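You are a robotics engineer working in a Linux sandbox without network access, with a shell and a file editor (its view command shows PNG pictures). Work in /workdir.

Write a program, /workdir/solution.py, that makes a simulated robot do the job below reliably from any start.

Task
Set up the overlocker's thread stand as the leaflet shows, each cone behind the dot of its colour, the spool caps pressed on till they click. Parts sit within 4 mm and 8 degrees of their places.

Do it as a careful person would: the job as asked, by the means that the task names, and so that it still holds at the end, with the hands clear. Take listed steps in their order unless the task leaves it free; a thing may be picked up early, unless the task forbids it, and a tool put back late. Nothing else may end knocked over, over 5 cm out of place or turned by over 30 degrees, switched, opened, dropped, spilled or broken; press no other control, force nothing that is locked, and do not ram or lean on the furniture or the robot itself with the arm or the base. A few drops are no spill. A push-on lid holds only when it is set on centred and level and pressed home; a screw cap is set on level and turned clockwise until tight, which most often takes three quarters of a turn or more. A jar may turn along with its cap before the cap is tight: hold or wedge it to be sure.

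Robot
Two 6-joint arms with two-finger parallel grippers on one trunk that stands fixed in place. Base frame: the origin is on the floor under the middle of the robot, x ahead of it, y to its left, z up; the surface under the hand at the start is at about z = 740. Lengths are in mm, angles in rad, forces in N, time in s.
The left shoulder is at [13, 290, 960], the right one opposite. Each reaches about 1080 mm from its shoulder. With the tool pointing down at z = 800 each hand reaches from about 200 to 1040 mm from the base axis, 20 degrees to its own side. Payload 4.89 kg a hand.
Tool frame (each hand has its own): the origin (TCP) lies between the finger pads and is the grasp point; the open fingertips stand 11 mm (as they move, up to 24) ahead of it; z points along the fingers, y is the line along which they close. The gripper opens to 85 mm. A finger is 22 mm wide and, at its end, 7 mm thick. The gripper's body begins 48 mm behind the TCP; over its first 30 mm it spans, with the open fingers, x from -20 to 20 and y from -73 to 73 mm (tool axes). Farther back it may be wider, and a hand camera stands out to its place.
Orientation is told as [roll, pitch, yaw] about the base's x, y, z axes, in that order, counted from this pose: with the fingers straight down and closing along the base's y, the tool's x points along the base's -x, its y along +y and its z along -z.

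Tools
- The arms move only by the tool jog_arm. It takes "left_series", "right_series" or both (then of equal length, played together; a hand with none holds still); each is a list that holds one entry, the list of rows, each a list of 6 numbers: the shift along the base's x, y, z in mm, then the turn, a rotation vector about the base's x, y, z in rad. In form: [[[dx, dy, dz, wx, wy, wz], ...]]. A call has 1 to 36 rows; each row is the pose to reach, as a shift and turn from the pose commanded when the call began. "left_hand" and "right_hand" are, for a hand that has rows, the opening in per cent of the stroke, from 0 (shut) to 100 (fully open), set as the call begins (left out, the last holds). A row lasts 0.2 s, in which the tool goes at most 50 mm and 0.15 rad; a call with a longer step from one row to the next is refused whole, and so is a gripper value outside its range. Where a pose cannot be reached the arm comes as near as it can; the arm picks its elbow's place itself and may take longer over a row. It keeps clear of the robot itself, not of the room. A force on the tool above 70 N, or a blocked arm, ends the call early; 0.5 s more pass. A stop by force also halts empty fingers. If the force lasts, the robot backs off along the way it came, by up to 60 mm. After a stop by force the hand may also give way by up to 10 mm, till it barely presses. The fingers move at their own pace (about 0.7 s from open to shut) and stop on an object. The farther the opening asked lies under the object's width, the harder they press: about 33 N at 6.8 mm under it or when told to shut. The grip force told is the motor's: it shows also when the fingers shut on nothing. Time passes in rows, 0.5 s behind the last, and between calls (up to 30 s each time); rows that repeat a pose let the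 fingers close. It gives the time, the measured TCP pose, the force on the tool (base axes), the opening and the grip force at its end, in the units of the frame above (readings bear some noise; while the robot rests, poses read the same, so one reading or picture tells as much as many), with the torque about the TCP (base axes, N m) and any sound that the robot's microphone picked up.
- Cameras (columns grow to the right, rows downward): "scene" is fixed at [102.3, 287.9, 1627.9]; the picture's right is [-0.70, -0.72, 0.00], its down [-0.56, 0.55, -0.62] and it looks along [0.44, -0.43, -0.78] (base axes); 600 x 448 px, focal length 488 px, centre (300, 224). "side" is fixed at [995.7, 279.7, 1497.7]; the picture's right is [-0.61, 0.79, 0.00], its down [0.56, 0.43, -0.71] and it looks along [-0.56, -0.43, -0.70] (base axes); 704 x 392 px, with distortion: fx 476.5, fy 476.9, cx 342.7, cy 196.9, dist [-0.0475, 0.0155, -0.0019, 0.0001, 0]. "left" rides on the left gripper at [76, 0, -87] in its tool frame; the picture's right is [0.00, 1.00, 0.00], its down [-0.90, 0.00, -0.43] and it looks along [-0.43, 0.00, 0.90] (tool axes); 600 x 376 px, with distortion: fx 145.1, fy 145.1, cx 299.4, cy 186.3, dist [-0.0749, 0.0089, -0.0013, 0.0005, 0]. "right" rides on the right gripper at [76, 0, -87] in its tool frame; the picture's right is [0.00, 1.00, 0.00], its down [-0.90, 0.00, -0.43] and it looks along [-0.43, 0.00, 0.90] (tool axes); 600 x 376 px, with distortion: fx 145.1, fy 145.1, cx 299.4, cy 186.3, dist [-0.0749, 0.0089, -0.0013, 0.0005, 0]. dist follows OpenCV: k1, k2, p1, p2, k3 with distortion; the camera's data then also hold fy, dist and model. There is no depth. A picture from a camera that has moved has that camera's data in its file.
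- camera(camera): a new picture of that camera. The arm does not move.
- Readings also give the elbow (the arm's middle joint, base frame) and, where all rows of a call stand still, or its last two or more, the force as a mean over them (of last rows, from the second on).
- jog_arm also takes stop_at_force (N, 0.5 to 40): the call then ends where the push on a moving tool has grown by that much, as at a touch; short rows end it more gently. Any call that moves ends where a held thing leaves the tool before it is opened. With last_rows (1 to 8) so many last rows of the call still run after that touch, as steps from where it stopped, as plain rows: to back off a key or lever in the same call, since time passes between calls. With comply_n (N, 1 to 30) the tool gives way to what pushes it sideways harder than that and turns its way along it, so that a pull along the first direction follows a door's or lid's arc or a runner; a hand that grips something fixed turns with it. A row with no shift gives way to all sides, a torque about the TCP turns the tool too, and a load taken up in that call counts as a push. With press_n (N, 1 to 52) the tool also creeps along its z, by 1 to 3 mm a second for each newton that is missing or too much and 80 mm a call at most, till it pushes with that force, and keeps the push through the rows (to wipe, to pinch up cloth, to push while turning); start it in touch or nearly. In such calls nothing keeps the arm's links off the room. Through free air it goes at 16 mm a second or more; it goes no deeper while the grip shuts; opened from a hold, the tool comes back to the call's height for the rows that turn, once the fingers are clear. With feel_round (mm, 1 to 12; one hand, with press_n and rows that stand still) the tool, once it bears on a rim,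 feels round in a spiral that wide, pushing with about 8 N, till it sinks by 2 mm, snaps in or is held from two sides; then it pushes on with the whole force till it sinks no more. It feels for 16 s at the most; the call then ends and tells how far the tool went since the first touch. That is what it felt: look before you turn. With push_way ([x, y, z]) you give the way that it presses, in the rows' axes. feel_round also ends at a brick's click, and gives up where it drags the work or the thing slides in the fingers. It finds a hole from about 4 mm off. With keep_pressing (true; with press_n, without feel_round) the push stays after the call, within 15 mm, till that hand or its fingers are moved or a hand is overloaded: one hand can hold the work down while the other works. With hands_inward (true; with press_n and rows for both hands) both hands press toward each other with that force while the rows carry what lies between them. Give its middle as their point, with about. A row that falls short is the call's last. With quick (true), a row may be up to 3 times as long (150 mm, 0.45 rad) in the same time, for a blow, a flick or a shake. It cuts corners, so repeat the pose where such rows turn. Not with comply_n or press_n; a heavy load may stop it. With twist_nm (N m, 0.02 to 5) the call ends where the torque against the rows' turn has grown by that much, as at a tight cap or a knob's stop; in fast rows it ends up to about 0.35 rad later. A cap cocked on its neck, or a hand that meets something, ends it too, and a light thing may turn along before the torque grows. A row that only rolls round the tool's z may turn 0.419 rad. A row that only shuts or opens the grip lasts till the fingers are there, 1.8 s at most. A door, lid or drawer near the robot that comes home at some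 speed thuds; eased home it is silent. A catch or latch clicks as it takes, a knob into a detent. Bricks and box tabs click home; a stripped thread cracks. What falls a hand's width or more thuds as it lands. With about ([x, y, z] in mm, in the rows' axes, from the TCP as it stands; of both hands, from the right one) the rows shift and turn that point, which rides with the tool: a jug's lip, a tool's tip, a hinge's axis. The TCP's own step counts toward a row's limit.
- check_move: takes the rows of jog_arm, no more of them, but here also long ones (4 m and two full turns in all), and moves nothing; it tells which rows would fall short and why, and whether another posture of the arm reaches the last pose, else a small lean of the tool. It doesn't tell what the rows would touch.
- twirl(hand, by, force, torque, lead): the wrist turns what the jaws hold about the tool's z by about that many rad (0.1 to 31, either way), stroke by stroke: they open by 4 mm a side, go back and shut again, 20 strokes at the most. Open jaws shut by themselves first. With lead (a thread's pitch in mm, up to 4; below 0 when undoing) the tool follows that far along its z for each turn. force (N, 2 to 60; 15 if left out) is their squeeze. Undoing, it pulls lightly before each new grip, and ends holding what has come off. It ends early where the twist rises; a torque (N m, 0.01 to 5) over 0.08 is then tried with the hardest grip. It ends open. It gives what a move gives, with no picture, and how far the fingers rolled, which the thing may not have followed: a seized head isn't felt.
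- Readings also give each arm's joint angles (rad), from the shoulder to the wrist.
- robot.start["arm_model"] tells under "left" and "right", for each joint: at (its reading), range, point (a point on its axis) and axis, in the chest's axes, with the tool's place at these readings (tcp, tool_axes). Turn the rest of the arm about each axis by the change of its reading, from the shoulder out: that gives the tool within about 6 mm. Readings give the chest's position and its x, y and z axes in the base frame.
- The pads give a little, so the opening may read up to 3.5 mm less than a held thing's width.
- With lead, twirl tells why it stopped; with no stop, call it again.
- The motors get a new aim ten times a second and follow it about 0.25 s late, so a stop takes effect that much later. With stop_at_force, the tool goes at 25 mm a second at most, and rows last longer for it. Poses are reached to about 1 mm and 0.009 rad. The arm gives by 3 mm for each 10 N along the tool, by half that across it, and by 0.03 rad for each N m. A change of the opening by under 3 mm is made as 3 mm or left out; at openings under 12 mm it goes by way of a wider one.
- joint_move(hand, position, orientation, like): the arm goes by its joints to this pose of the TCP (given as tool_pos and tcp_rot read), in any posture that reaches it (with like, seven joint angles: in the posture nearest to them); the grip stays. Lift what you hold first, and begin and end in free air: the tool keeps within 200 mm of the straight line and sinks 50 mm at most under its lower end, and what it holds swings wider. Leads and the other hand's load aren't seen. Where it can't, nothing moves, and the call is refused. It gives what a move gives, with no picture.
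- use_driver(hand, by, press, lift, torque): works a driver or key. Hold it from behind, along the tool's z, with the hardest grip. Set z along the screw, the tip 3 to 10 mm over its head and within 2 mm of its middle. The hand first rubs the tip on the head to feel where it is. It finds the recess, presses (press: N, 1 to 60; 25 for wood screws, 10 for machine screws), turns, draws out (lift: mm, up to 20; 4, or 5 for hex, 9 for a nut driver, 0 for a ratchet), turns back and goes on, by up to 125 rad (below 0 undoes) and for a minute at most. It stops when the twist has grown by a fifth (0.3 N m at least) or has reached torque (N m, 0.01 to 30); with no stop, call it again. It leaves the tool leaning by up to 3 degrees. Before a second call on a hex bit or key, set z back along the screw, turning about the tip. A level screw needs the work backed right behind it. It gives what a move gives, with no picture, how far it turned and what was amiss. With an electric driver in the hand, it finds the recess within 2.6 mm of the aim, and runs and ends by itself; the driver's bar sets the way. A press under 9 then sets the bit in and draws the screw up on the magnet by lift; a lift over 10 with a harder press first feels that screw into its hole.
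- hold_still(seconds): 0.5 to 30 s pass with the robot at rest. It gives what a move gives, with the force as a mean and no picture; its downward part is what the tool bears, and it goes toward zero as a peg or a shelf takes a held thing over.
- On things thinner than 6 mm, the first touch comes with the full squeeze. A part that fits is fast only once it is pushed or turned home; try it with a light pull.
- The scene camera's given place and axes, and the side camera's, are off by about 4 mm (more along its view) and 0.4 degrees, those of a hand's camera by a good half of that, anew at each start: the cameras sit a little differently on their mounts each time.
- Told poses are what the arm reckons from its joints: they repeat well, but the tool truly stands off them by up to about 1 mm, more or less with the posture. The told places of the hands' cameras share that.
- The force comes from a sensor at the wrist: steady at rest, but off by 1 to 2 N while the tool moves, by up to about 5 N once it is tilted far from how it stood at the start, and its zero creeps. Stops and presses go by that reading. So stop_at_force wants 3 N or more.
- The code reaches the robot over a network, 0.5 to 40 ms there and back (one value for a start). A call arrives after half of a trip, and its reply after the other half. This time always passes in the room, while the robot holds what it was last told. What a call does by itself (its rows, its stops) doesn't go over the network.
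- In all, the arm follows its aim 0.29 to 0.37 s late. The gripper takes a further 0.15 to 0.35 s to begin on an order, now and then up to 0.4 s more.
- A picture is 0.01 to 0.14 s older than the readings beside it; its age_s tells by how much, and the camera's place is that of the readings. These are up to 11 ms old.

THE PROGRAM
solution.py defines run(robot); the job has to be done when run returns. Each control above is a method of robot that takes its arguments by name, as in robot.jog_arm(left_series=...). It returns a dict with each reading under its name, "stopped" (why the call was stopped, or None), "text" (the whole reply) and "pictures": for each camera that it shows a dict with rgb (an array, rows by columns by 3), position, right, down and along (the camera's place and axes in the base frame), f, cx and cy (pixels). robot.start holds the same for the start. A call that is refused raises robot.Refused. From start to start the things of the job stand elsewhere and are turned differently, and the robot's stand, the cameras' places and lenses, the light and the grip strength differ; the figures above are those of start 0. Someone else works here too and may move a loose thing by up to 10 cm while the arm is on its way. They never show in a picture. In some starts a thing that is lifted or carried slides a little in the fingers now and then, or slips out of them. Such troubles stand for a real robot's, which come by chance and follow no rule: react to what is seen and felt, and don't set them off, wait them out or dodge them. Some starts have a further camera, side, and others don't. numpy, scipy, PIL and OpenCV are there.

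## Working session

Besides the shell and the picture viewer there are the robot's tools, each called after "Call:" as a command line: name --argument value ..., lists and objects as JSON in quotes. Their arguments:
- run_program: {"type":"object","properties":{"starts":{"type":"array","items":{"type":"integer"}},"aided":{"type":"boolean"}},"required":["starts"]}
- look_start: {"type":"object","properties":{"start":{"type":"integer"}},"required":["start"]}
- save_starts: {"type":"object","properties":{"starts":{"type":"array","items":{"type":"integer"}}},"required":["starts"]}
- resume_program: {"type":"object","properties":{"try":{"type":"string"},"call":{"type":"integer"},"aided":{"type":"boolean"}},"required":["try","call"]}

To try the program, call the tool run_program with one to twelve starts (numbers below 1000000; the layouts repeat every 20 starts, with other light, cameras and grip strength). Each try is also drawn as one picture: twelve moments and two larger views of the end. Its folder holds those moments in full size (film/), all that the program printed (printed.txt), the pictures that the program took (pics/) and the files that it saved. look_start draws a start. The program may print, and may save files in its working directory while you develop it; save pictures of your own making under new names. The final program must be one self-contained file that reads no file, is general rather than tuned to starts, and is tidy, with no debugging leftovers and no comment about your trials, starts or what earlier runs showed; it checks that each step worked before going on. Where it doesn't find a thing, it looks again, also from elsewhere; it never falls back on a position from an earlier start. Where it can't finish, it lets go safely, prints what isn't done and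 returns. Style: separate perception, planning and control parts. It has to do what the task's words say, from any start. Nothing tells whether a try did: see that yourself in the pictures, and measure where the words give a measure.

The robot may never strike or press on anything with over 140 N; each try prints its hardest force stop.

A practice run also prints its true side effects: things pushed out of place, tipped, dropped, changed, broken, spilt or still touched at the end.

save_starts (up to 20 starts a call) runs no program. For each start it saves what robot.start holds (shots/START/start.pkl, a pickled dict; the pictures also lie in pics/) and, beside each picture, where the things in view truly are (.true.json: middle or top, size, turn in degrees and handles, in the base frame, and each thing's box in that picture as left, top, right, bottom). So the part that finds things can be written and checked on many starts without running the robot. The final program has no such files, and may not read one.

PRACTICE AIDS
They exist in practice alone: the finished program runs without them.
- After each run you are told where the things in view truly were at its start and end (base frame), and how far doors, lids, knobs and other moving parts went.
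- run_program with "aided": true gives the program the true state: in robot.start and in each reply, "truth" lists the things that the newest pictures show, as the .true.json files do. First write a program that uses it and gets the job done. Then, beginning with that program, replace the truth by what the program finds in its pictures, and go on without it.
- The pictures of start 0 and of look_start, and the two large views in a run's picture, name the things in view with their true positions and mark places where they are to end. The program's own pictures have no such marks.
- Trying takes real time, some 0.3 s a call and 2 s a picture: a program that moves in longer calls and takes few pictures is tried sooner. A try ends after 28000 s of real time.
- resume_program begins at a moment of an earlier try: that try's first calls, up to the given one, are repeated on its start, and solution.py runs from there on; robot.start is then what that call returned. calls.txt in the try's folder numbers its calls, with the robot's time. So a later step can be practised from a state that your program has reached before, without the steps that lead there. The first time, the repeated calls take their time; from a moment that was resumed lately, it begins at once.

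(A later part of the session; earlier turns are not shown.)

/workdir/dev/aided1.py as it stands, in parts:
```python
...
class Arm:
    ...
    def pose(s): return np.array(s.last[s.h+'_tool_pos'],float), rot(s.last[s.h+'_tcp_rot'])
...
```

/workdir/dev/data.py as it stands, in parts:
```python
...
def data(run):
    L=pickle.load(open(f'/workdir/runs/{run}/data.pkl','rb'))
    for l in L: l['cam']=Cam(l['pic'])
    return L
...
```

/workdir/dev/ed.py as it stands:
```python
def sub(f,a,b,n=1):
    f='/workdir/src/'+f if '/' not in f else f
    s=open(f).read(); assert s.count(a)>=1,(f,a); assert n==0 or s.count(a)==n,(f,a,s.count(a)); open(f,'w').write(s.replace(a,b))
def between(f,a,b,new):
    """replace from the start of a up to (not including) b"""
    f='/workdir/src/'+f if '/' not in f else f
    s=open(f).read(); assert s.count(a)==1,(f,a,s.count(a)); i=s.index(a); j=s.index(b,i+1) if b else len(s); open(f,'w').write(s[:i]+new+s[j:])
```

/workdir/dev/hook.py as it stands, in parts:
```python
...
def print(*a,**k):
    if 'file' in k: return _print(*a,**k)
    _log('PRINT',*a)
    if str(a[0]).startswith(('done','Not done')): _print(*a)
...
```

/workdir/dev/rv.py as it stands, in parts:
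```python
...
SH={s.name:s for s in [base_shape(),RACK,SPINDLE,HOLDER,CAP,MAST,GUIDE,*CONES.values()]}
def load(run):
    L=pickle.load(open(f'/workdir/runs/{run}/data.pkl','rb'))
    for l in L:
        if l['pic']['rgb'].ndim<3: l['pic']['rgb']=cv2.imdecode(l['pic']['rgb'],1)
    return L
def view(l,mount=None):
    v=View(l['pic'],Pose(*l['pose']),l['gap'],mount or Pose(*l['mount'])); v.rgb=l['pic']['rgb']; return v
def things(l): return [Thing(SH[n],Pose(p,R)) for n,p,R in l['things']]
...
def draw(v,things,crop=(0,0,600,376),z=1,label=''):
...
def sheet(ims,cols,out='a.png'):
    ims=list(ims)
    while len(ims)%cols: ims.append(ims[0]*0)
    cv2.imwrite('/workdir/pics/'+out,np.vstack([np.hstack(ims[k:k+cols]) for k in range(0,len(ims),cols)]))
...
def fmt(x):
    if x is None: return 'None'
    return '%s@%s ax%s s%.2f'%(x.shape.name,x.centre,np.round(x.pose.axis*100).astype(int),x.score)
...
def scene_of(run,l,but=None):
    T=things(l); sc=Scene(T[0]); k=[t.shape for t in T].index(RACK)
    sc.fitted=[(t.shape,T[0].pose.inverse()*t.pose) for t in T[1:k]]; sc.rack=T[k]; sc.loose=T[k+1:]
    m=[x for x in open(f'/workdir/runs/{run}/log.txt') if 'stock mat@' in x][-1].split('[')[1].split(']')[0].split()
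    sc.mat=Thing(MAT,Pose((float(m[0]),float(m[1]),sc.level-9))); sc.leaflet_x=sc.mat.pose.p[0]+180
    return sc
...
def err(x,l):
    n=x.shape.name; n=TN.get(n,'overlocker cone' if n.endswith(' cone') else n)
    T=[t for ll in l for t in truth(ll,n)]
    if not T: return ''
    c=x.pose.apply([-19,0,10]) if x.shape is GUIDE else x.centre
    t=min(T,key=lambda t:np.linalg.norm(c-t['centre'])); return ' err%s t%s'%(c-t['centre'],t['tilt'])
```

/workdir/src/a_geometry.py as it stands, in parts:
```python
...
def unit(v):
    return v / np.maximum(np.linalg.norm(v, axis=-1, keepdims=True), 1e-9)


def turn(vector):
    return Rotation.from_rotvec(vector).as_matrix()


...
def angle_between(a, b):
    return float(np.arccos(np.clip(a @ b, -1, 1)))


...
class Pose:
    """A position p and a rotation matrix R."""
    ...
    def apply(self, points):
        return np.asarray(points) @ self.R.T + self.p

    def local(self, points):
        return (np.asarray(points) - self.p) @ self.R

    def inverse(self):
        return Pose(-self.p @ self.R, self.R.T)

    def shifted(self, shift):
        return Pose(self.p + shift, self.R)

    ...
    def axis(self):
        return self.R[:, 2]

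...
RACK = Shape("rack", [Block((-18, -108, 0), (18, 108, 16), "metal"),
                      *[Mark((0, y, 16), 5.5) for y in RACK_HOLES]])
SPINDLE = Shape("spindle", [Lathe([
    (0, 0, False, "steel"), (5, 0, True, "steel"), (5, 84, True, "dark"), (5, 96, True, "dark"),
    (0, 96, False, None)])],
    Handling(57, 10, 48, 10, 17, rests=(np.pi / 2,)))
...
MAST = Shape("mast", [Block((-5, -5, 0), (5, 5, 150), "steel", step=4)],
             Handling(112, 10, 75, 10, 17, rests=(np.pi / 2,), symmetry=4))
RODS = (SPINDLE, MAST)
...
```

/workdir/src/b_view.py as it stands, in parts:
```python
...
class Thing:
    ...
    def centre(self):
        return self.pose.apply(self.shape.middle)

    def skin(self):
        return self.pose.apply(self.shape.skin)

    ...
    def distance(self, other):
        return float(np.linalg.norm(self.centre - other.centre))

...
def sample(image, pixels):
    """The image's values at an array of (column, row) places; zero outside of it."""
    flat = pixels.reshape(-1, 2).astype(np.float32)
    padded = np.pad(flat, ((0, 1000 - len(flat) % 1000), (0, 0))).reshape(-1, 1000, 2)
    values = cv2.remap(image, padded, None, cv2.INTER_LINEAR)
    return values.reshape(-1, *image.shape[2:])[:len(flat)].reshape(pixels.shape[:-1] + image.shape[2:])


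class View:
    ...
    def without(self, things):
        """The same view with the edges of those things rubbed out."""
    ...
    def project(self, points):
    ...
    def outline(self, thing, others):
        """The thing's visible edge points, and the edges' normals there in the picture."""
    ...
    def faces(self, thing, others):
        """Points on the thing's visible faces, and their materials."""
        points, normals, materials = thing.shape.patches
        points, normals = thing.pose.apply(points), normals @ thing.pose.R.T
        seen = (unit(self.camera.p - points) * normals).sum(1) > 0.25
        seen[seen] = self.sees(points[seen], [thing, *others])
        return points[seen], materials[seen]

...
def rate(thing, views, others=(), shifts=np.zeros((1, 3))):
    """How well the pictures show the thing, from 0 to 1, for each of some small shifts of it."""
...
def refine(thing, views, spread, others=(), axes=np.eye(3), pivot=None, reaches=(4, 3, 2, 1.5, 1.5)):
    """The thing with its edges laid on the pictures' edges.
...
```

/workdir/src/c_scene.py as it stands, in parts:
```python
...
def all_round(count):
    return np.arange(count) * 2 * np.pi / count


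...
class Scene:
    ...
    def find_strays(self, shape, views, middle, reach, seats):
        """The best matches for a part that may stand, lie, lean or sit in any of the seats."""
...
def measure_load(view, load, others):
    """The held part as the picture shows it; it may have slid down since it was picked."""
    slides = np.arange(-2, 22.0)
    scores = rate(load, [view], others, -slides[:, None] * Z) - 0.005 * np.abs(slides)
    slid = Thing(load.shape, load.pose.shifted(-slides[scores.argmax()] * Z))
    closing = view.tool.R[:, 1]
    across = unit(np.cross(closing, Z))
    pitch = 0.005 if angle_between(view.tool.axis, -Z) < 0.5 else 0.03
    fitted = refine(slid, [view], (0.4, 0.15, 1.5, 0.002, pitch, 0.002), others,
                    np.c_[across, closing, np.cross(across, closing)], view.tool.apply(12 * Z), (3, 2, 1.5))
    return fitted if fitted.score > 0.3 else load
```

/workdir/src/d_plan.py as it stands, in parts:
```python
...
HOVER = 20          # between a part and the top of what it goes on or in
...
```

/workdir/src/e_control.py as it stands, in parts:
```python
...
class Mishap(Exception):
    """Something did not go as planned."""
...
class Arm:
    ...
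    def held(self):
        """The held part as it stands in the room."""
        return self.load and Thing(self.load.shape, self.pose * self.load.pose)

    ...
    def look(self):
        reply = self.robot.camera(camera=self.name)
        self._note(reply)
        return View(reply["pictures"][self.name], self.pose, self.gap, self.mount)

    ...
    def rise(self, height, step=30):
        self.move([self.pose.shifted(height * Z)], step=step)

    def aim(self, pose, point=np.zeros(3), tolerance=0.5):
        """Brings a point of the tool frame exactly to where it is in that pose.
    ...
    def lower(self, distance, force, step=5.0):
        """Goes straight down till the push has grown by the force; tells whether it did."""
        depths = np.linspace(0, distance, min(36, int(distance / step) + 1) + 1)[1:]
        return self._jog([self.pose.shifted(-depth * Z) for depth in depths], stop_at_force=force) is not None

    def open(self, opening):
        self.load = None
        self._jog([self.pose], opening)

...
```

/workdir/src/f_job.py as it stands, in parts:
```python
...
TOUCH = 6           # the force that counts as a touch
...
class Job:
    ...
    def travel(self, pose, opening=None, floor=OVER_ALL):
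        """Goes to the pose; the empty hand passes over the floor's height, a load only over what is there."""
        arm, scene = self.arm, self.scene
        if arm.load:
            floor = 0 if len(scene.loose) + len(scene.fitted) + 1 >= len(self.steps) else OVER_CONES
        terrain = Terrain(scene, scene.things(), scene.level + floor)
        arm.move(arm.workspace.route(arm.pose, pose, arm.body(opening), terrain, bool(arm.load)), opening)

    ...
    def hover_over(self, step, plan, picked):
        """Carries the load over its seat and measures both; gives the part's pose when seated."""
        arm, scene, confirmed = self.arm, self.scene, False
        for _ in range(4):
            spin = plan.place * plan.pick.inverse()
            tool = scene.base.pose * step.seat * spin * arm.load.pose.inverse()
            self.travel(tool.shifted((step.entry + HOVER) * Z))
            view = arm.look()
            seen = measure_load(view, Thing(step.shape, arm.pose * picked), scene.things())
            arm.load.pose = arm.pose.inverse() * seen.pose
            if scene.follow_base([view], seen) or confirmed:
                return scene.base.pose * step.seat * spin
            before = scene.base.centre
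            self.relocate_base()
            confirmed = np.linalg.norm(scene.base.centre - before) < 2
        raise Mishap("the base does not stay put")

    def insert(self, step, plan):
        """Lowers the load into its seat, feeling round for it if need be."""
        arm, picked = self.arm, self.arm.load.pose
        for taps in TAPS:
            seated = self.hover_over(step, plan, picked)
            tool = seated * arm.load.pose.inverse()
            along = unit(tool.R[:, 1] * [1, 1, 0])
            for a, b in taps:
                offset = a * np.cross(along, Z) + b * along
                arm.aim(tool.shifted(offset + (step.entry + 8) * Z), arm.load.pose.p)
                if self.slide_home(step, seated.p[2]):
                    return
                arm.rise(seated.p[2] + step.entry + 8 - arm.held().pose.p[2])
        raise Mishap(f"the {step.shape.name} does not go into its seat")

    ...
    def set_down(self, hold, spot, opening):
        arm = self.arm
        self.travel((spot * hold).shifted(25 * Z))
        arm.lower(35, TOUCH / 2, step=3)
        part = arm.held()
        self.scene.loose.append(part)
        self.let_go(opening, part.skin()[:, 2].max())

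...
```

View /workdir/pics/a.png

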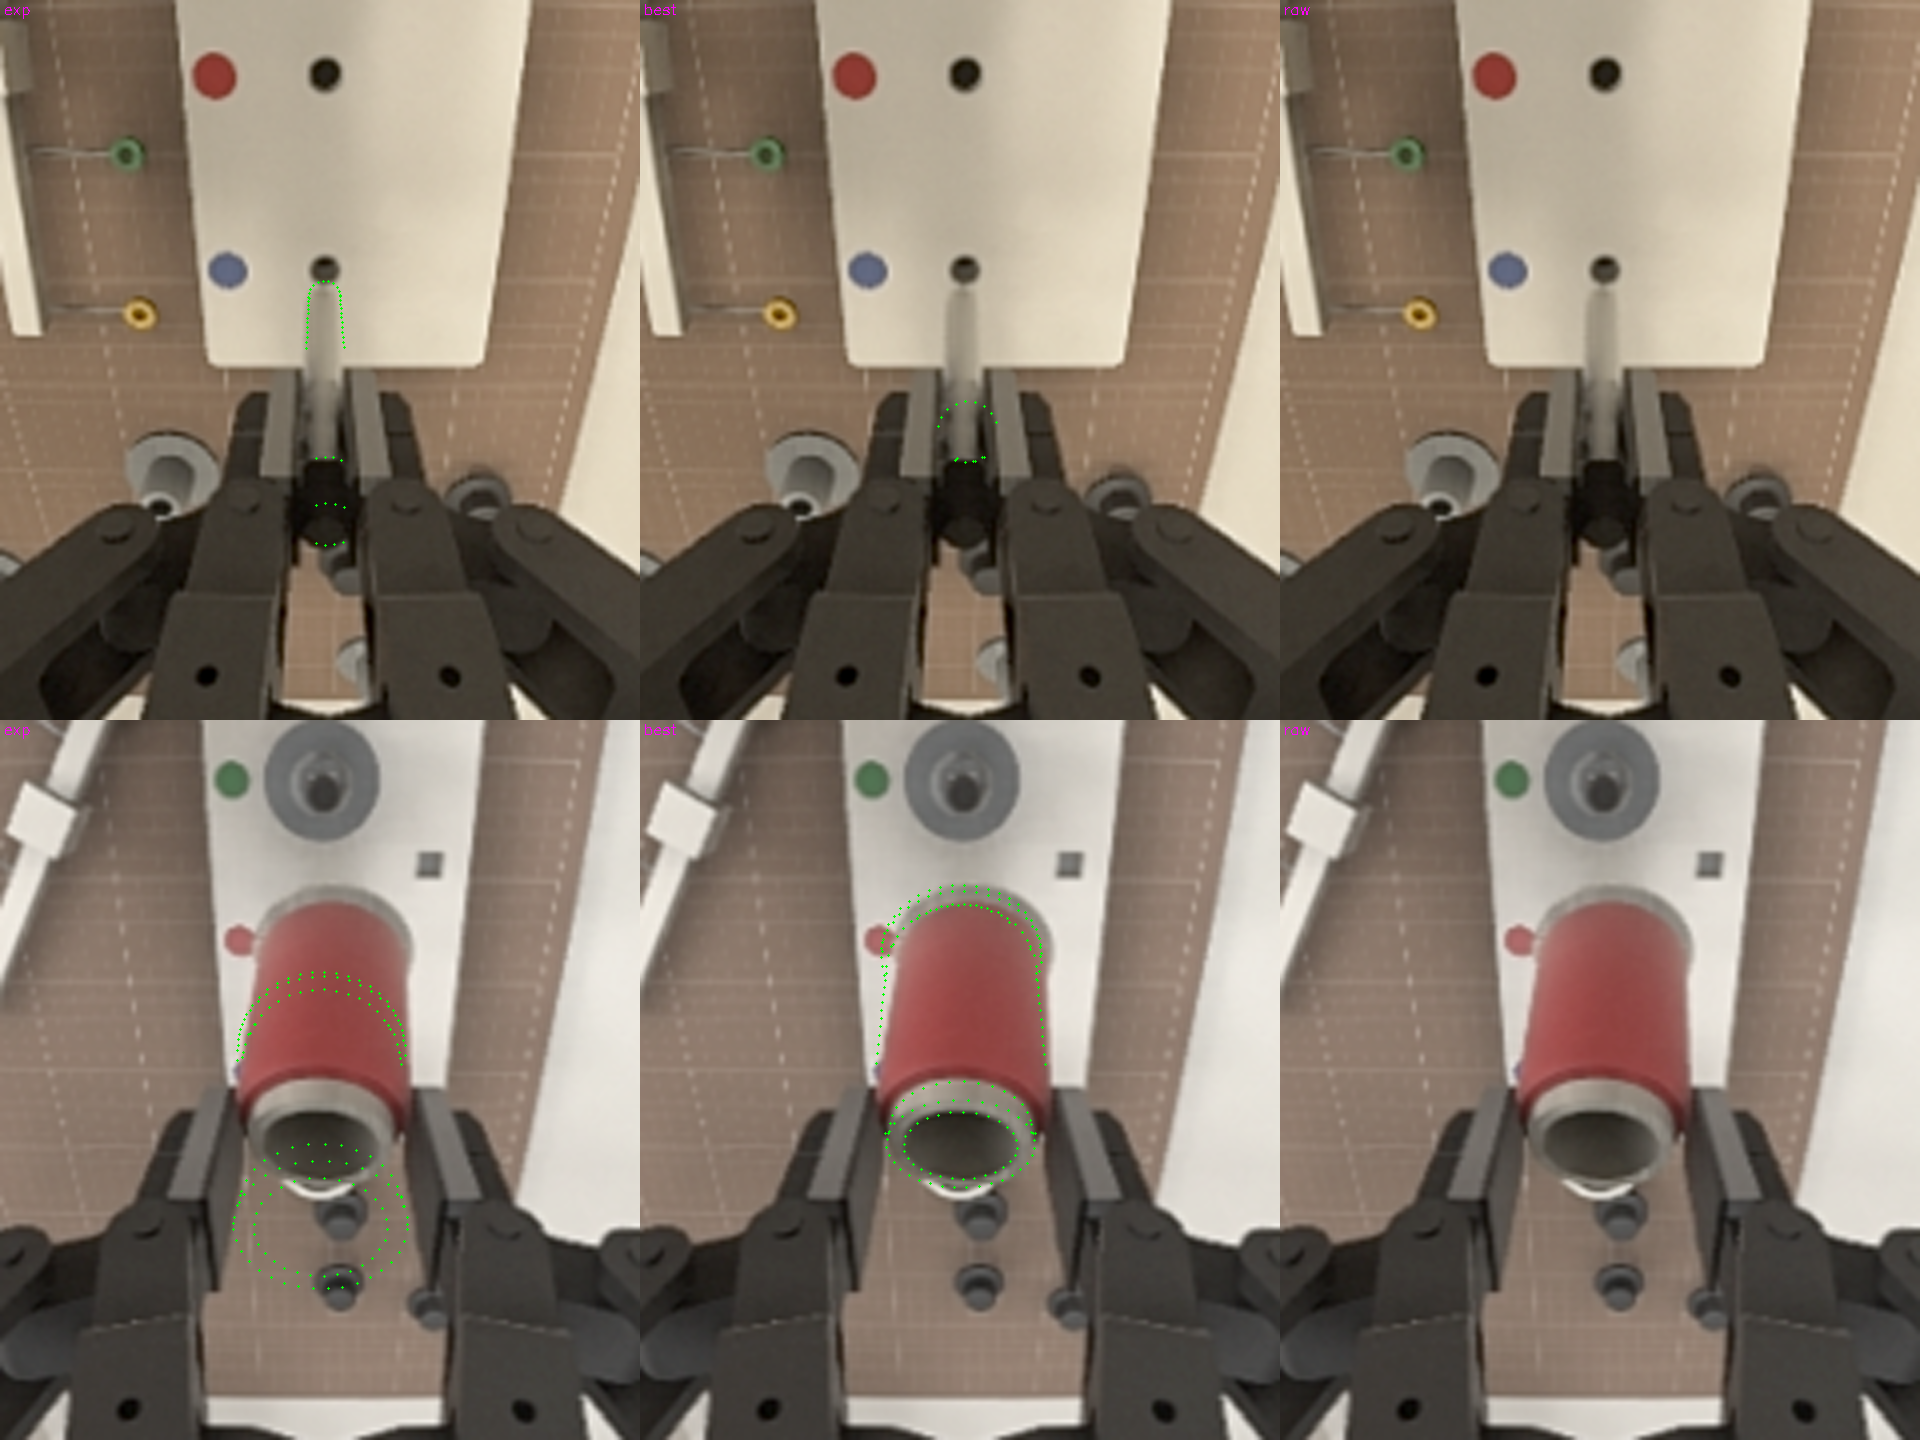

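```bash
cd /workdir && ls runs | tr '\n' ' '; cat > dev/loads.py <<'E'
exec(open('/workdir/dev/rv.py').read())
D=[]
for run in sorted(os.listdir('/workdir/runs')):
    if run[:3] in ('012','013','014','015') and os.path.exists(f'/workdir/runs/{run}/data.pkl'):
        L=load(run); lines=open(f'/workdir/runs/{run}/log.txt').read().split('\n'); last=None; first=True
        for x in lines:
            if ' pic ' in x: last=int(x.split()[2])
            if ' pick [' in x: first=True
            if ' measure_load ' in x and first:
                first=False; D.append((run,last,L[last]))
pickle.dump(D,open('/workdir/dev/loads.pkl','wb')); print(len(D))
E
python dev/loads.py; python - <<'E'
exec(open('/workdir/dev/rv.py').read())
D=pickle.load(open('dev/loads.pkl','rb'))
import collections
R=collections.defaultdict(list)
for run,i,l in D:
    v=view(l); T=things(l); ld=T[-1]; oth=T[:-1]
    sl=np.arange(-2,24.)
    s=rate(ld,[v],oth,-sl[:,None]*Z)
    a=s[sl<=9]; b=s[sl>9]
    n=ld.shape.name.split()[-1]
    R[n].append((round(a.max(),2),int(sl[a.argmax()]),round(b.max(),2),int(sl[sl>9][b.argmax()]),run[2:3]+run[9:],i))
for n,r in R.items():
    r.sort(key=lambda x:x[0]-x[2]); print(n,len(r),'median',np.median([x[0] for x in r]),np.median([x[2] for x in r])); print('  ',r[:7]); print('  slides',sorted(x[1] for x in r))
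E
```

```text
002_start2 003_start0 004_start0 005_start0 006_start0 007_start0 008_start1 008_start19 008_start2 009_start10 009_start11 009_start12 009_start21 009_start3 009_start39 009_start4 009_start5 009_start6 009_start7 009_start8 009_start9 010_start0 011_start0 012_start0 012_start1 012_start2 012_start5 013_start3 013_start4 014_start25 014_start26 014_start27 014_start3 015_start111 015_start112 015_start118 015_start119 198
spindle 49 median 0.45 0.49
   [(np.float64(0.28), -2, np.float64(0.58), 22, '5118', 46), (np.float64(0.31), -2, np.float64(0.51), 23, '5118', 36), (np.float64(0.32), -2, np.float64(0.52), 23, '5118', 41), (np.float64(0.39), 2, np.float64(0.56), 23, '5111', 34), (np.float64(0.35), 0, np.float64(0.51), 23, '5111', 24), (np.float64(0.32), -2, np.float64(0.47), 23, '5118', 19), (np.float64(0.42), -2, np.float64(0.56), 23, '5111', 29)]
  slides [-2, -2, -2, -2, -2, -2, -2, -2, -1, -1, -1, -1, -1, -1, -1, -1, -1, -1, -1, -1, -1, -1, -1, -1, -1, -1, -1, -1, 0, 0, 0, 0, 0, 0, 0, 0, 0, 0, 0, 0, 0, 0, 0, 0, 0, 1, 2, 2, 3]
holder 42 median 0.49 0.20500000000000002
   [(np.float64(0.26), -2, np.float64(0.23), 14, '25', 52), (np.float64(0.42), -1, np.float64(0.34), 18, '21', 47), (np.float64(0.4), 1, np.float64(0.21), 22, '20', 56), (np.float64(0.45), 0, np.float64(0.25), 19, '20', 51), (np.float64(0.44), 0, np.float64(0.24), 17, '5112', 54), (np.float64(0.49), 1, np.float64(0.27), 19, '21', 52), (np.float64(0.45), 1, np.float64(0.21), 18, '22', 120)]
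  slides [-2, -2, -1, 0, 0, 0, 0, 0, 0, 0, 0, 0, 0, 0, 0, 0, 0, 0, 0, 0, 0, 0, 0, 1, 1, 1, 1, 1, 1, 1, 1, 1, 1, 1, 1, 1, 1, 1, 1, 1, 1, 1]
cone 47 median 0.62 0.21
   [(np.float64(0.17), 9, np.float64(0.43), 23, '5112', 64), (np.float64(0.22), 7, np.float64(0.31), 16, '34', 335), (np.float64(0.51), 0, np.float64(0.21), 10, '20', 61), (np.float64(0.5), -1, np.float64(0.18), 10, '21', 62), (np.float64(0.59), 1, np.float64(0.25), 10, '43', 147), (np.float64(0.53), -1, np.float64(0.19), 10, '5111', 73), (np.float64(0.55), 0, np.float64(0.2), 10, '425', 185)]
  slides [-2, -1, -1, -1, -1, -1, 0, 0, 0, 0, 0, 0, 0, 0, 0, 0, 0, 0, 0, 0, 0, 0, 0, 0, 0, 0, 0, 0, 0, 0, 0, 0, 0, 0, 0, 0, 0, 0, 0, 1, 1, 1, 1, 1, 1, 7, 9]
cap 36 median 0.5 0.275
   [(np.float64(0.4), -2, np.float64(0.45), 23, '5118', 106), (np.float64(0.33), -1, np.float64(0.35), 23, '426', 161), (np.float64(0.28), -1, np.float64(0.29), 20, '426', 177), (np.float64(0.36), -2, np.float64(0.29), 23, '43', 209), (np.float64(0.46), -2, np.float64(0.38), 23, '5118', 91), (np.float64(0.47), 0, np.float64(0.37), 23, '5111', 88), (np.float64(0.47), -1, np.float64(0.33), 23, '5111', 98)]
  slides [-2, -2, -2, -2, -2, -1, -1, -1, -1, -1, -1, -1, -1, 0, 0, 0, 0, 0, 0, 0, 0, 0, 0, 0, 0, 0, 1, 1, 1, 1, 1, 1, 1, 1, 1, 2]
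mast 12 median 0.795 0.79
   [(np.float64(0.79), 0, np.float64(0.8), 18, '20', 158), (np.float64(0.8), 0, np.float64(0.79), 18, '21', 102), (np.float64(0.8), 0, np.float64(0.79), 11, '25', 285), (np.float64(0.79), 0, np.float64(0.78), 22, '425', 221), (np.float64(0.8), 0, np.float64(0.79), 11, '43', 214), (np.float64(0.79), 0, np.float64(0.78), 11, '5111', 108), (np.float64(0.46), 9, np.float64(0.44), 10, '426', 209)]
  slides [-2, 0, 0, 0, 0, 0, 0, 0, 0, 0, 0, 9]
guide 12 median 0.5800000000000001 0.28
   [(np.float64(0.42), 2, np.float64(0.3), 10, '425', 226), (np.float64(0.51), 0, np.float64(0.35), 10, '427', 206), (np.float64(0.54), 0, np.float64(0.28), 10, '25', 291), (np.float64(0.55), 0, np.float64(0.28), 10, '426', 223), (np.float64(0.68), 1, np.float64(0.36), 10, '21', 108), (np.float64(0.6), 0, np.float64(0.25), 10, '20', 164), (np.float64(0.64), 1, np.float64(0.29), 10, '5118', 116)]
  slides [-1, 0, 0, 0, 0, 0, 0, 0, 0, 1, 1, 2]
```

```bash
cd /workdir && cat > /tmp/t1.py <<'E'
exec(open('/workdir/dev/rv.py').read())
D=pickle.load(open('/workdir/dev/loads.pkl','rb'))
import collections
def evidence(view,thing,others):
    points,normals=view.outline(thing,others)
    if not len(points): return 0
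    doubled=np.c_[normals[:,0]**2-normals[:,1]**2,2*normals.prod(1)]
    hits=(sample(view.direction,view.project(points))*doubled).sum(1)
    way=unit(view.project(points-Z)-view.project(points))
    w=(way*normals).sum(1)**2
    return (hits*w).sum()/(w.sum()+3)
R=collections.defaultdict(list); P=collections.defaultdict(list)
sl=np.arange(-3,27.)
for run,i,l in D:
    v=view(l); T=things(l); ld=T[-1]; oth=T[:-1]
    s=np.array([evidence(v,Thing(ld.shape,ld.pose.shifted(-d*Z)),oth) for d in sl])
    a=s[sl<=5]; b=s[sl>5]
    n=ld.shape.name.split()[-1]; P[n].append(s)
    R[n].append((float(round(a.max(),2)),int(sl[a.argmax()]),float(round(b.max(),2)),int(sl[sl>5][b.argmax()]),run[2:3]+run[9:],i))
for n,r in R.items():
    r.sort(key=lambda x:x[0]-x[2]); print(n,len(r),'median',np.median([x[0] for x in r]),np.median([x[2] for x in r])); print('  ',r[:6]); print('  slides',collections.Counter(x[1] for x in r).most_common())
    print('  ',np.round(np.median(P[n],0)*100).astype(int))
E
python /tmp/t1.py
```

```text
spindle 49 median 0.18 0.06
   [(0.06, -1, 0.19, 24, '5119', 36), (-0.15, -1, -0.03, 21, '34', 64), (0.16, 0, 0.24, 23, '20', 31), (0.21, 0, 0.29, 23, '20', 36), (0.15, 0, 0.22, 21, '5118', 46), (0.04, 1, 0.1, 12, '5111', 34)]
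  slides [(0, 22), (-1, 18), (1, 4), (-2, 2), (3, 1), (-3, 1), (2, 1)]
   [ -6   3  14  16   6  -8 -17 -23 -25 -27 -25 -24 -19  -9  -2  -3  -9 -17 -19 -16 -14 -12 -10  -4   1  -4  -1  -5 -12 -17]
holder 42 median 0.67 0.165
   [(0.48, -1, 0.45, 18, '21', 47), (0.31, -3, 0.19, 14, '25', 52), (0.65, 1, 0.38, 6, '43', 137), (0.59, 1, 0.31, 6, '20', 56), (0.62, 1, 0.3, 6, '20', 41), (0.62, 0, 0.3, 6, '21', 57)]
  slides [(0, 20), (1, 17), (-1, 3), (-3, 1), (-2, 1)]
   [ 37  47  59  66  64  57  44  35  25  14   1  -7 -10 -11  -9  -7  -4   0   4   9  12  13  13  13  12  10   8   6   5   4]
cone 47 median 0.62 0.31
   [(0.01, 2, 0.37, 17, '34', 335), (0.06, -3, 0.42, 25, '5112', 64), (0.58, 1, 0.4, 6, '21', 72), (0.59, 0, 0.4, 6, '5119', 74), (0.55, 1, 0.33, 6, '5111', 83), (0.62, 1, 0.39, 6, '43', 147)]
  slides [(0, 32), (1, 10), (-1, 2), (2, 1), (-3, 1), (-2, 1)]
   [ 38  43  55  62  58  53  50  49  42  31  24  23  21  17  12   7   5   2   0  -2  -6 -10 -12 -14 -15 -15 -14 -12 -11 -10]
cap 36 median 0.515 0.35
   [(0.5, -2, 0.56, 25, '5118', 106), (0.41, -1, 0.45, 25, '426', 177), (0.31, -3, 0.34, 25, '43', 209), (0.46, -2, 0.46, 25, '5111', 98), (0.49, -1, 0.46, 25, '426', 161), (0.48, -2, 0.42, 24, '5111', 88)]
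  slides [(0, 12), (1, 10), (-1, 6), (-2, 5), (-3, 2), (2, 1)]
   [ 26  37  45  48  46  38  25   9  -3 -10 -13 -10  -6   2   9  13  16  20  21  20  22  23  22  23  23  26  27  30  30  32]
mast 12 median 0.09 0.06
   [(-0.07, 0, 0.09, 21, '20', 158), (0.02, 0, 0.06, 22, '25', 285), (0.0, 1, 0.02, 23, '21', 102), (0.16, 5, 0.18, 7, '426', 209), (0.05, 0, 0.06, 23, '22', 137), (-0.01, 0, -0.01, 21, '425', 221)]
  slides [(0, 9), (1, 1), (5, 1), (-3, 1)]
   [-10  -4  -2   4  -2 -19 -22 -22 -25 -22 -11 -11 -12 -11  -9 -13 -16 -13  -9  -9  -6  -3  -2   0  -1 -15 -11 -18 -17 -15]
guide 12 median 0.655 0.24
   [(0.47, 0, 0.26, 6, '427', 206), (0.46, 1, 0.21, 9, '425', 226), (0.56, 0, 0.27, 6, '25', 291), (0.63, 0, 0.23, 6, '426', 223), (0.57, 0, 0.16, 26, '5119', 110), (0.67, 0, 0.26, 6, '43', 234)]
  slides [(0, 9), (1, 3)]
   [35 47 60 65 58 49 36 28 25 24 23 21 19 12  5 -3 -4 -4 -3 -1  1  4  6  6  6  5  3 -1 -2  0]
```

```bash
cd /workdir && python - <<'E'
exec(open('dev/ed.py').read())
sub('c_scene.py','''    """The held part as the picture shows it; it may have slid down since it was picked."""
    slides = np.arange(-2, 22.0)
''','''    """The held part as the picture shows it; it may have slid down, which does not show on a rod."""
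    shape = load.shape
    slides = np.zeros(1) if shape in RODS else np.arange(-2, shape.height - shape.handling.lowest)
''')
sub('c_scene.py','''    slid = Thing(load.shape, load.pose.shifted''','''    slid = Thing(shape, load.pose.shifted''')
sub('f_job.py','''            view = arm.look()
            seen = measure_load(''','''            view = arm.look()
            if abs(arm.gap - arm.width) > 1.5:
                arm.load.pose = arm.pose.inverse() * arm.held().pose.shifted(-HOVER * Z)
                raise Mishap(f"the {step.shape.name} has shifted in the fingers")
            seen = measure_load(''')
sub('f_job.py','''                arm.aim(tool.shifted(offset + (step.entry + 8) * Z), arm.load.pose.p)''','''                arm.aim(tool.shifted(offset + (step.entry + 10) * Z), arm.load.pose.p)''')
sub('f_job.py','''                arm.rise(seated.p[2] + step.entry + 8 - arm.held().pose.p[2])''','''                arm.rise(max(5, seated.p[2] + step.entry + 10 - arm.held().pose.p[2]))''')
sub('f_job.py','''        self.travel((spot * hold).shifted(25 * Z))
        arm.lower(35, TOUCH / 2, step=3)
''','''        tool = spot * hold
        sag = max(0, spot.apply(arm.load.shape.skin)[:, 2].min() - tool.apply(arm.load.skin())[:, 2].min())
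        self.travel(tool.shifted((25 + sag) * Z))
        arm.lower(35 + sag, TOUCH / 2, step=3)
''')
E
cat > /tmp/t2.py <<'E'
exec(open('/workdir/dev/rv.py').read())
cases=[('014_start3',[28,29,30],'spindle'),('014_start3',[45,46,47],'spindle'),('014_start25',[36,37,38],'spindle'),('014_start25',[53,54,55],'spindle'),('014_start26',[22,23,24],'spindle'),('015_start118',[22,23,24],'spindle'),('015_start118',[25,26,27],'spindle')]
ims=[]
for run,idx,name in cases:
    L=load(run); l=[L[i] for i in idx]; sc=scene_of(run,l[-1]); V=[view(a) for a in l]
    sc.loose=[t for t in sc.loose if not (t.shape is SH[name] and t.pose.axis[2]<0.9)]
    c=np.mean([a['pose'][0][:2] for a in l],0)
    F=sc.find_strays(SH[name],V,c,(170,220),[])
    print(run,idx,' | '.join(fmt(f)+err(f,l) for f in F[:2]))
    f=F[0]; oth=sc.things()
    for v in V:
        w=v.without([sc.mat,*oth]); P,N=w.outline(f,oth); dbl=np.c_[N[:,0]**2-N[:,1]**2,2*N.prod(1)]
        e=(sample(w.direction,w.project(P))*dbl).sum(1); Q,M=w.faces(f,oth)
        print('    edges %d %.2f'%(len(e),e.mean() if len(e) else 0),{m:round(float(sample(w.maps[m],w.project(Q[M==m])).mean()),2) for m in set(M)},'noise %.3f'%w.noise)
        u=v.project(f.centre[None])[0].astype(int); x0=int(np.clip(u[0]-40,0,520)); y0=int(np.clip(u[1]-40,0,296))
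        ims+= [draw(v,[],(x0,y0,x0+80,y0+80),3,run[4:]),draw(v,[f],(x0,y0,x0+80,y0+80),3)]
sheet(ims,6)
E
python /tmp/t2.py
```

```text
014_start3 [28, 29, 30] spindle@[ 647.  -101.6  780.2] ax[-60  60  53] s0.17 err[ 173.  -230.6  -16.8] t0
    edges 107 0.50 {np.str_('dark'): 1.0} noise 0.060
    edges 107 0.29 {np.str_('dark'): 0.0, np.str_('steel'): 1.0} noise 0.069
    edges 0 0.00 {} noise 0.065
014_start3 [45, 46, 47] Traceback (most recent call last):
  File "/tmp/t2.py", line 10, in <module>
    f=F[0]; oth=sc.things()
      ~^^^
IndexError: list index out of range
```

View /workdir/pics/a.png

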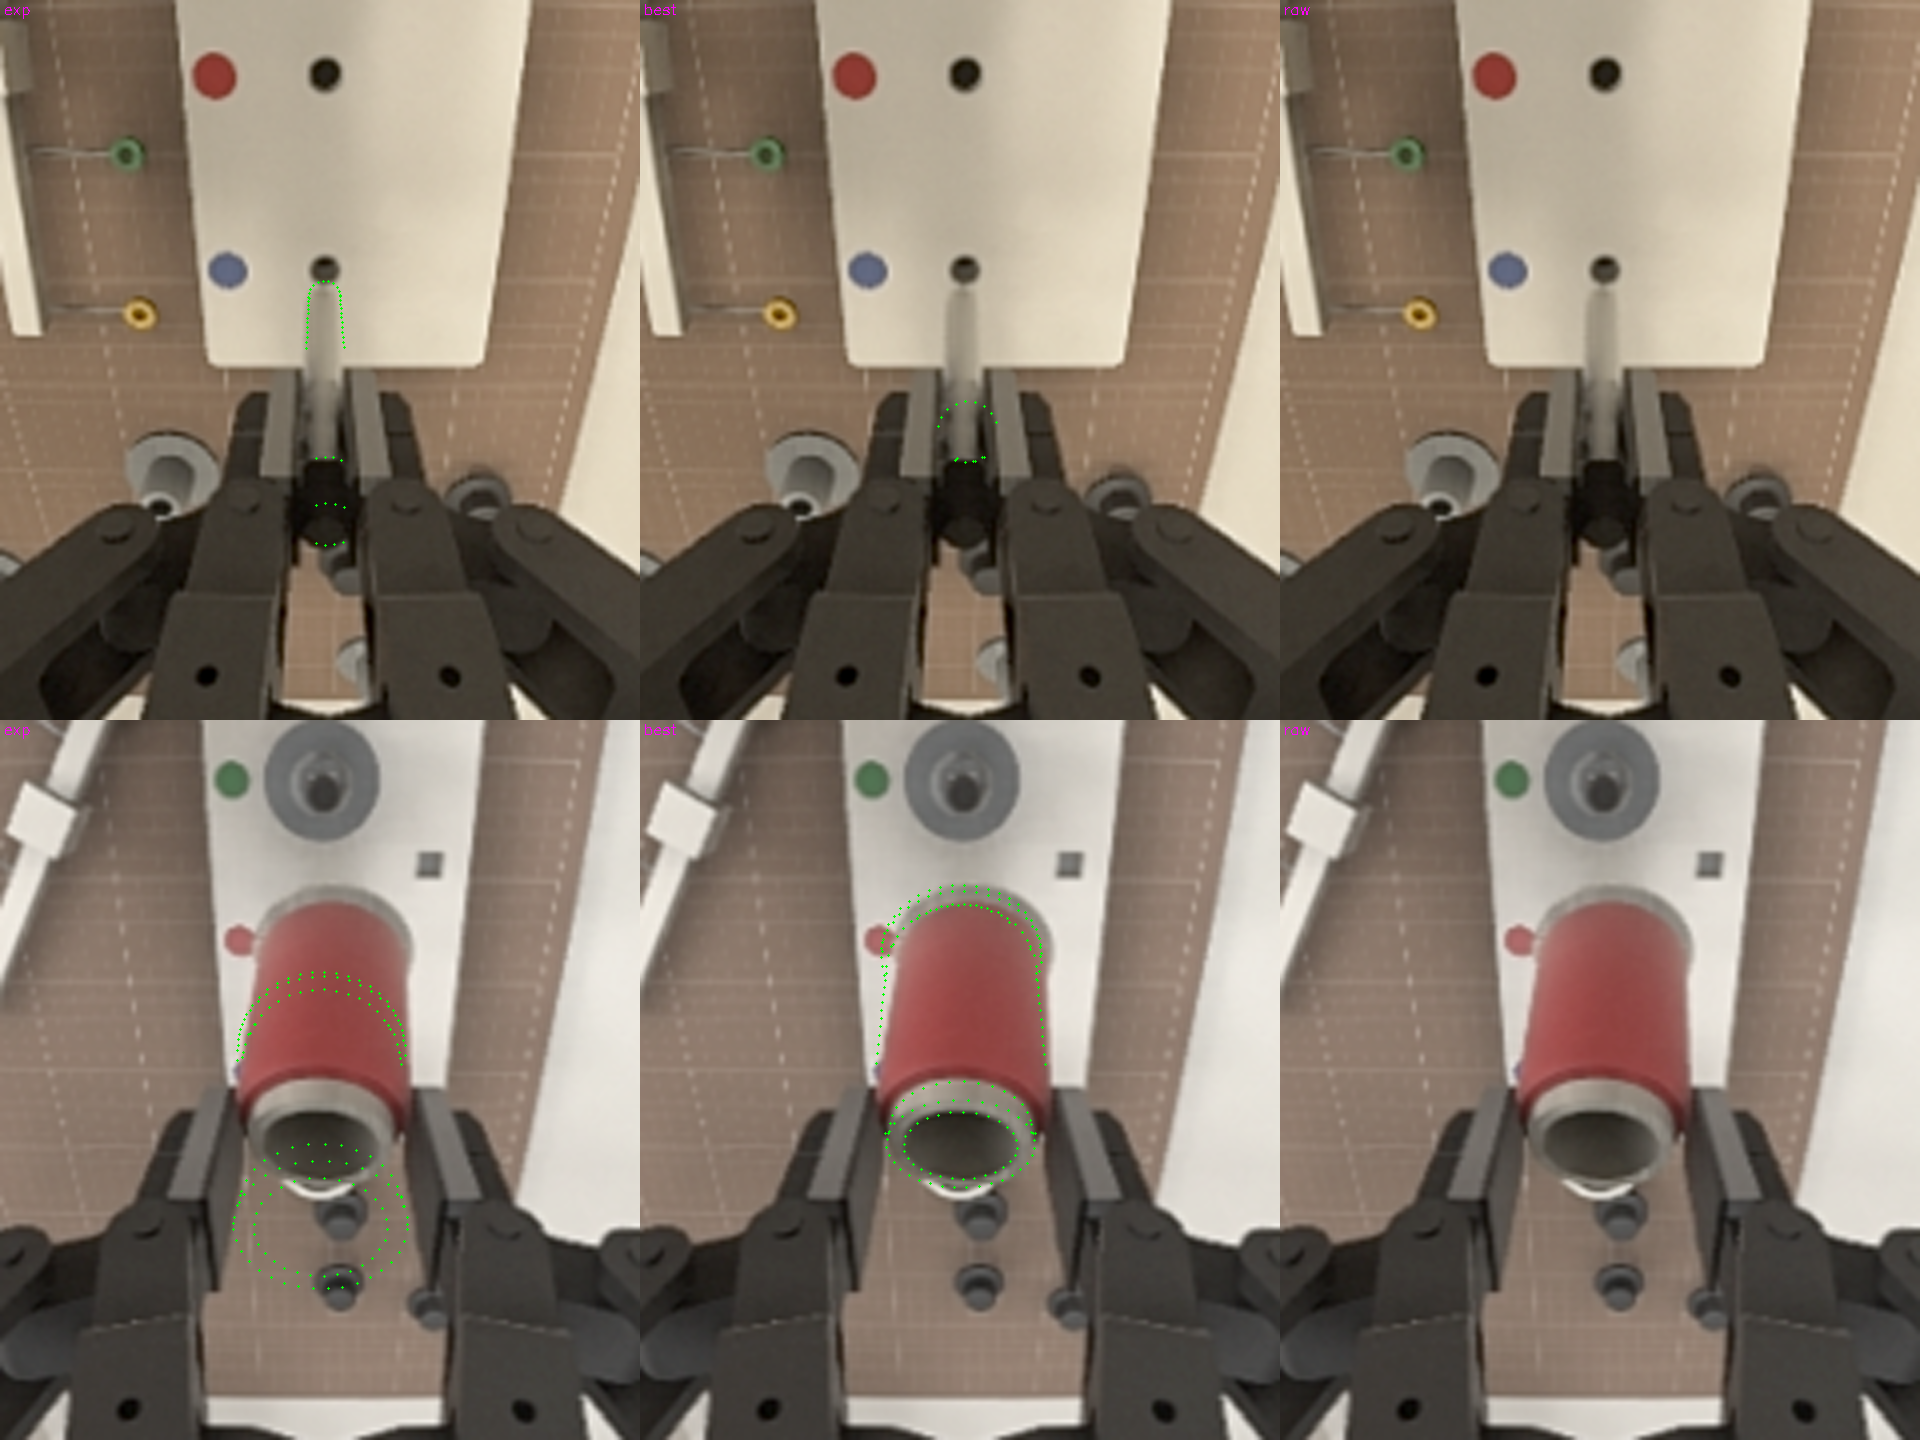

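```bash
cd /workdir && cat > /tmp/t2.py <<'E'
exec(open('/workdir/dev/rv.py').read())
import collections
out=[]
for run in sorted(os.listdir('/workdir/runs')):
    if run[:3] not in ('012','013','014'): continue
    L=load(run); G=collections.OrderedDict()
    for i,l in enumerate(L):
        T=things(l)
        if RACK not in [t.shape for t in T] or l['gap']<15: continue
        for t in l['truth'] or []:
            if t['name'] in('spindle','square mast'):
                c=np.array(t['centre'],float); h=48 if t['name']=='spindle' else 75
                foot=c[2]-h
                rack=[x for x in T if x.shape is RACK][0]; q=rack.pose.local(c)
                if t['tilt']<5 and (abs(foot-755)<2.5 or (abs(q[0])<8 and abs(q[1])<100)): continue
                G.setdefault((t['name'],*np.round(c/6).astype(int).tolist()),[t,[]])[1].append(i)
    for k,(t,idx) in G.items():
        print(run,t['name'],t['centre'],'tilt',t['tilt'],{a:b for a,b in t.items() if a not in('name','centre','tilt','box','size')},len(idx),idx[:9]); out.append((run,t,idx))
pickle.dump(out,open('/workdir/dev/strays.pkl','wb'))
E
python /tmp/t2.py | cut -c1-220
```

```text
012_start2 spindle [410.0, -102.0, 807.0] tilt 43 {'yaw': -96.0, 'foot_top_z': [768.0, 847.0]} 105 [37, 38, 39, 40, 41, 42, 43, 44, 45]
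012_start2 spindle [412.0, -102.0, 807.0] tilt 42 {'yaw': -94.0, 'foot_top_z': [767.0, 847.0]} 1 [123]
012_start5 spindle [517.0, -38.0, 778.0] tilt 90 {'yaw': -146.0, 'foot_top_z': [771.0, 785.0]} 19 [54, 55, 56, 57, 58, 59, 60, 61, 62]
012_start5 spindle [522.0, -33.0, 778.0] tilt 90 {'yaw': -143.0, 'foot_top_z': [771.0, 785.0]} 1 [73]
012_start5 spindle [525.0, -31.0, 778.0] tilt 90 {'yaw': -138.0, 'foot_top_z': [772.0, 784.0]} 41 [74, 75, 76, 77, 78, 79, 80, 81, 82]
012_start5 spindle [527.0, -33.0, 778.0] tilt 90 {'yaw': -96.0, 'foot_top_z': [771.0, 785.0]} 176 [115, 116, 117, 118, 119, 120, 121, 122, 123]
013_start4 spindle [470.0, 87.0, 821.0] tilt 0 {'yaw': -90.0, 'foot_top_z': [773.0, 869.0]} 8 [19, 20, 21, 22, 23, 24, 25, 26]
013_start4 spindle [474.0, -38.0, 821.0] tilt 0 {'yaw': -90.0, 'foot_top_z': [773.0, 869.0]} 11 [32, 33, 34, 35, 36, 37, 38, 39, 40]
013_start4 square mast [493.0, 214.0, 754.0] tilt 90 {'yaw': -10.0, 'foot_top_z': [749.0, 759.0]} 122 [433, 434, 435, 436, 437, 438, 439, 440, 441]
014_start25 spindle [523.0, 110.0, 797.0] tilt 0 {'yaw': -89.0, 'foot_top_z': [749.0, 845.0]} 24 [24, 25, 26, 27, 28, 29, 30, 31, 32]
014_start25 spindle [495.0, 113.0, 754.0] tilt 90 {'yaw': 117.0, 'foot_top_z': [747.0, 761.0]} 43 [49, 50, 51, 52, 53, 54, 55, 56, 57]
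014_start25 spindle [602.0, 194.0, 797.0] tilt 11 {'yaw': -96.0, 'foot_top_z': [748.0, 845.0]} 174 [53, 54, 55, 56, 57, 58, 59, 60, 61]
014_start25 spindle [423.0, -230.0, 754.0] tilt 90 {'yaw': 92.0, 'foot_top_z': [747.0, 761.0]} 135 [92, 93, 94, 95, 96, 97, 98, 99, 100]
014_start26 spindle [733.0, 362.0, 754.0] tilt 90 {'yaw': -159.0, 'foot_top_z': [748.0, 761.0]} 9 [19, 20, 21, 22, 23, 24, 25, 26, 27]
014_start26 spindle [737.0, -182.0, 754.0] tilt 90 {'yaw': 109.0, 'foot_top_z': [748.0, 760.0]} 190 [31, 32, 33, 34, 35, 36, 37, 38, 39]
014_start26 square mast [791.0, 143.0, 848.0] tilt 0 {'yaw': -85.0, 'foot_top_z': [773.0, 923.0]} 2 [182, 183]
014_start26 square mast [749.0, 217.0, 754.0] tilt 90 {'yaw': 19.0, 'foot_top_z': [749.0, 759.0]} 25 [184, 185, 186, 187, 188, 189, 190, 191, 192]
014_start27 spindle [667.0, 248.0, 797.0] tilt 0 {'yaw': -89.0, 'foot_top_z': [749.0, 845.0]} 14 [29, 30, 31, 32, 33, 34, 35, 36, 37]
014_start27 spindle [613.0, 249.0, 754.0] tilt 90 {'yaw': -91.0, 'foot_top_z': [749.0, 759.0]} 163 [43, 44, 45, 47, 48, 49, 50, 51, 52]
014_start3 spindle [474.0, 129.0, 797.0] tilt 0 {'yaw': -89.0, 'foot_top_z': [749.0, 845.0]} 21 [19, 20, 21, 22, 23, 24, 25, 26, 27]
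014_start3 spindle [446.0, 116.0, 754.0] tilt 90 {'yaw': 143.0, 'foot_top_z': [747.0, 761.0]} 175 [41, 42, 43, 44, 45, 46, 47, 48, 49]
014_start3 spindle [484.0, -62.0, 821.0] tilt 0 {'yaw': -88.0, 'foot_top_z': [773.0, 869.0]} 12 [45, 46, 47, 48, 49, 50, 51, 52, 53]
014_start3 spindle [452.0, 114.0, 754.0] tilt 90 {'yaw': -36.0, 'foot_top_z': [747.0, 761.0]} 16 [220, 221, 222, 223, 224, 225, 226, 227, 228]
```

```bash
cd /workdir && cat > /tmp/t3.py <<'E'
exec(open('/workdir/dev/rv.py').read())
S=pickle.load(open('/workdir/dev/strays.pkl','rb')); out=[]; cache={}
for run,t,idx in S:
    if len(idx)<2 or t['centre'][0] in (525.,527.): continue
    if run not in cache: cache={run:load(run)}
    L=cache[run]; c=np.array(t['centre'],float); shape=SPINDLE if t['name']=='spindle' else MAST
    cand=[]
    for i in idx[:60]:
        l=L[i]; d=np.linalg.norm(np.array(l['pic']['position'])-c)
        if d<330 and not (l['things'] and np.linalg.norm(l['things'][-1][1]-l['pose'][0])<110): cand.append(i)
    V=[]
    for i in cand:
        v=view(L[i]); u=v.project(c[None])[0]
        if 60<u[0]<540 and 20<u[1]<356 and sample(v.clear,u[None])[0]>.9: V.append((i,v))
        if len(V)==8: break
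    if not V: continue
    sc=scene_of(run,L[V[0][0]]); sc.loose=[x for x in sc.loose if not(x.shape is shape and np.linalg.norm(x.centre-c)<40)]; oth=sc.things()
    best=None
    for yaw in (all_round(120) if t['tilt']>3 else [0]):
        R=turn(yaw*Z)@turn(np.radians(t['tilt'])*Y)
        if shape is MAST and t['tilt']==0: R=turn(np.radians(t['yaw'])*Z)
        th=Thing(shape,Pose(c-R@shape.middle,R)); s=rate(th,[v for _,v in V[:4]],oth)[0]
        if best is None or s>best.score: best=th; best.score=s
    best=refine(best,[v for _,v in V],(1,1,.3,.002,.002,.05),oth)
    out.append((run,shape.name,best.pose.p,best.pose.R,[(i,L[i]) for i,_ in V]))
    print(run,fmt(best),[i for i,_ in V])
pickle.dump(out,open('/workdir/dev/rods.pkl','wb'))
E
python /tmp/t3.py; cat > dev/rods.py <<'E'
exec(open('/workdir/dev/rv.py').read())
S=pickle.load(open('/workdir/dev/rods.pkl','rb')); ims=[]
for run,name,p,R,ls in S:
    th=Thing(SH[name],Pose(p,R)); row=[]
    for k,(i,l) in enumerate(ls):
        sc=scene_of(run,l); sc.loose=[x for x in sc.loose if not(x.shape is th.shape and x.distance(th)<40)]; oth=sc.things()
        v=view(l); w=v.without([sc.mat,*oth])
        row.append('%d:%.2f/%.2f(%d)'%(i,rate(th,[v],oth)[0],rate(th,[w],oth)[0],np.linalg.norm(v.camera.p-th.centre)))
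        if k<3 and len(sys.argv)>1:
            u=v.project(th.centre[None])[0].astype(int); x0=int(np.clip(u[0]-40,0,520)); y0=int(np.clip(u[1]-30,0,316))
            ims+=[draw(v,[],(x0,y0,x0+80,y0+60),2,run[9:]+' '+str(i))]
    while len(ims)%3: ims.append(ims[0]*0)
    print(run[4:],name[:4],'tilt%3d'%np.degrees(angle_between(th.pose.axis,Z)),' '.join(row))
if ims: sheet(ims,9)
E
python dev/rods.py 1
```

```text
Traceback (most recent call last):
  File "/tmp/t3.py", line 17, in <module>
    sc=scene_of(run,L[V[0][0]]); sc.loose=[x for x in sc.loose if not(x.shape is shape and np.linalg.norm(x.centre-c)<40)]; oth=sc.things()
  File "<string>", line 46, in scene_of
IndexError: list index out of range
Traceback (most recent call last):
  File "/workdir/dev/rods.py", line 2, in <module>
    S=pickle.load(open('/workdir/dev/rods.pkl','rb')); ims=[]
                  ~~~~^^^^^^^^^^^^^^^^^^^^^^^^^^^^^^
FileNotFoundError: [Errno 2] No such file or directory: '/workdir/dev/rods.pkl'
```

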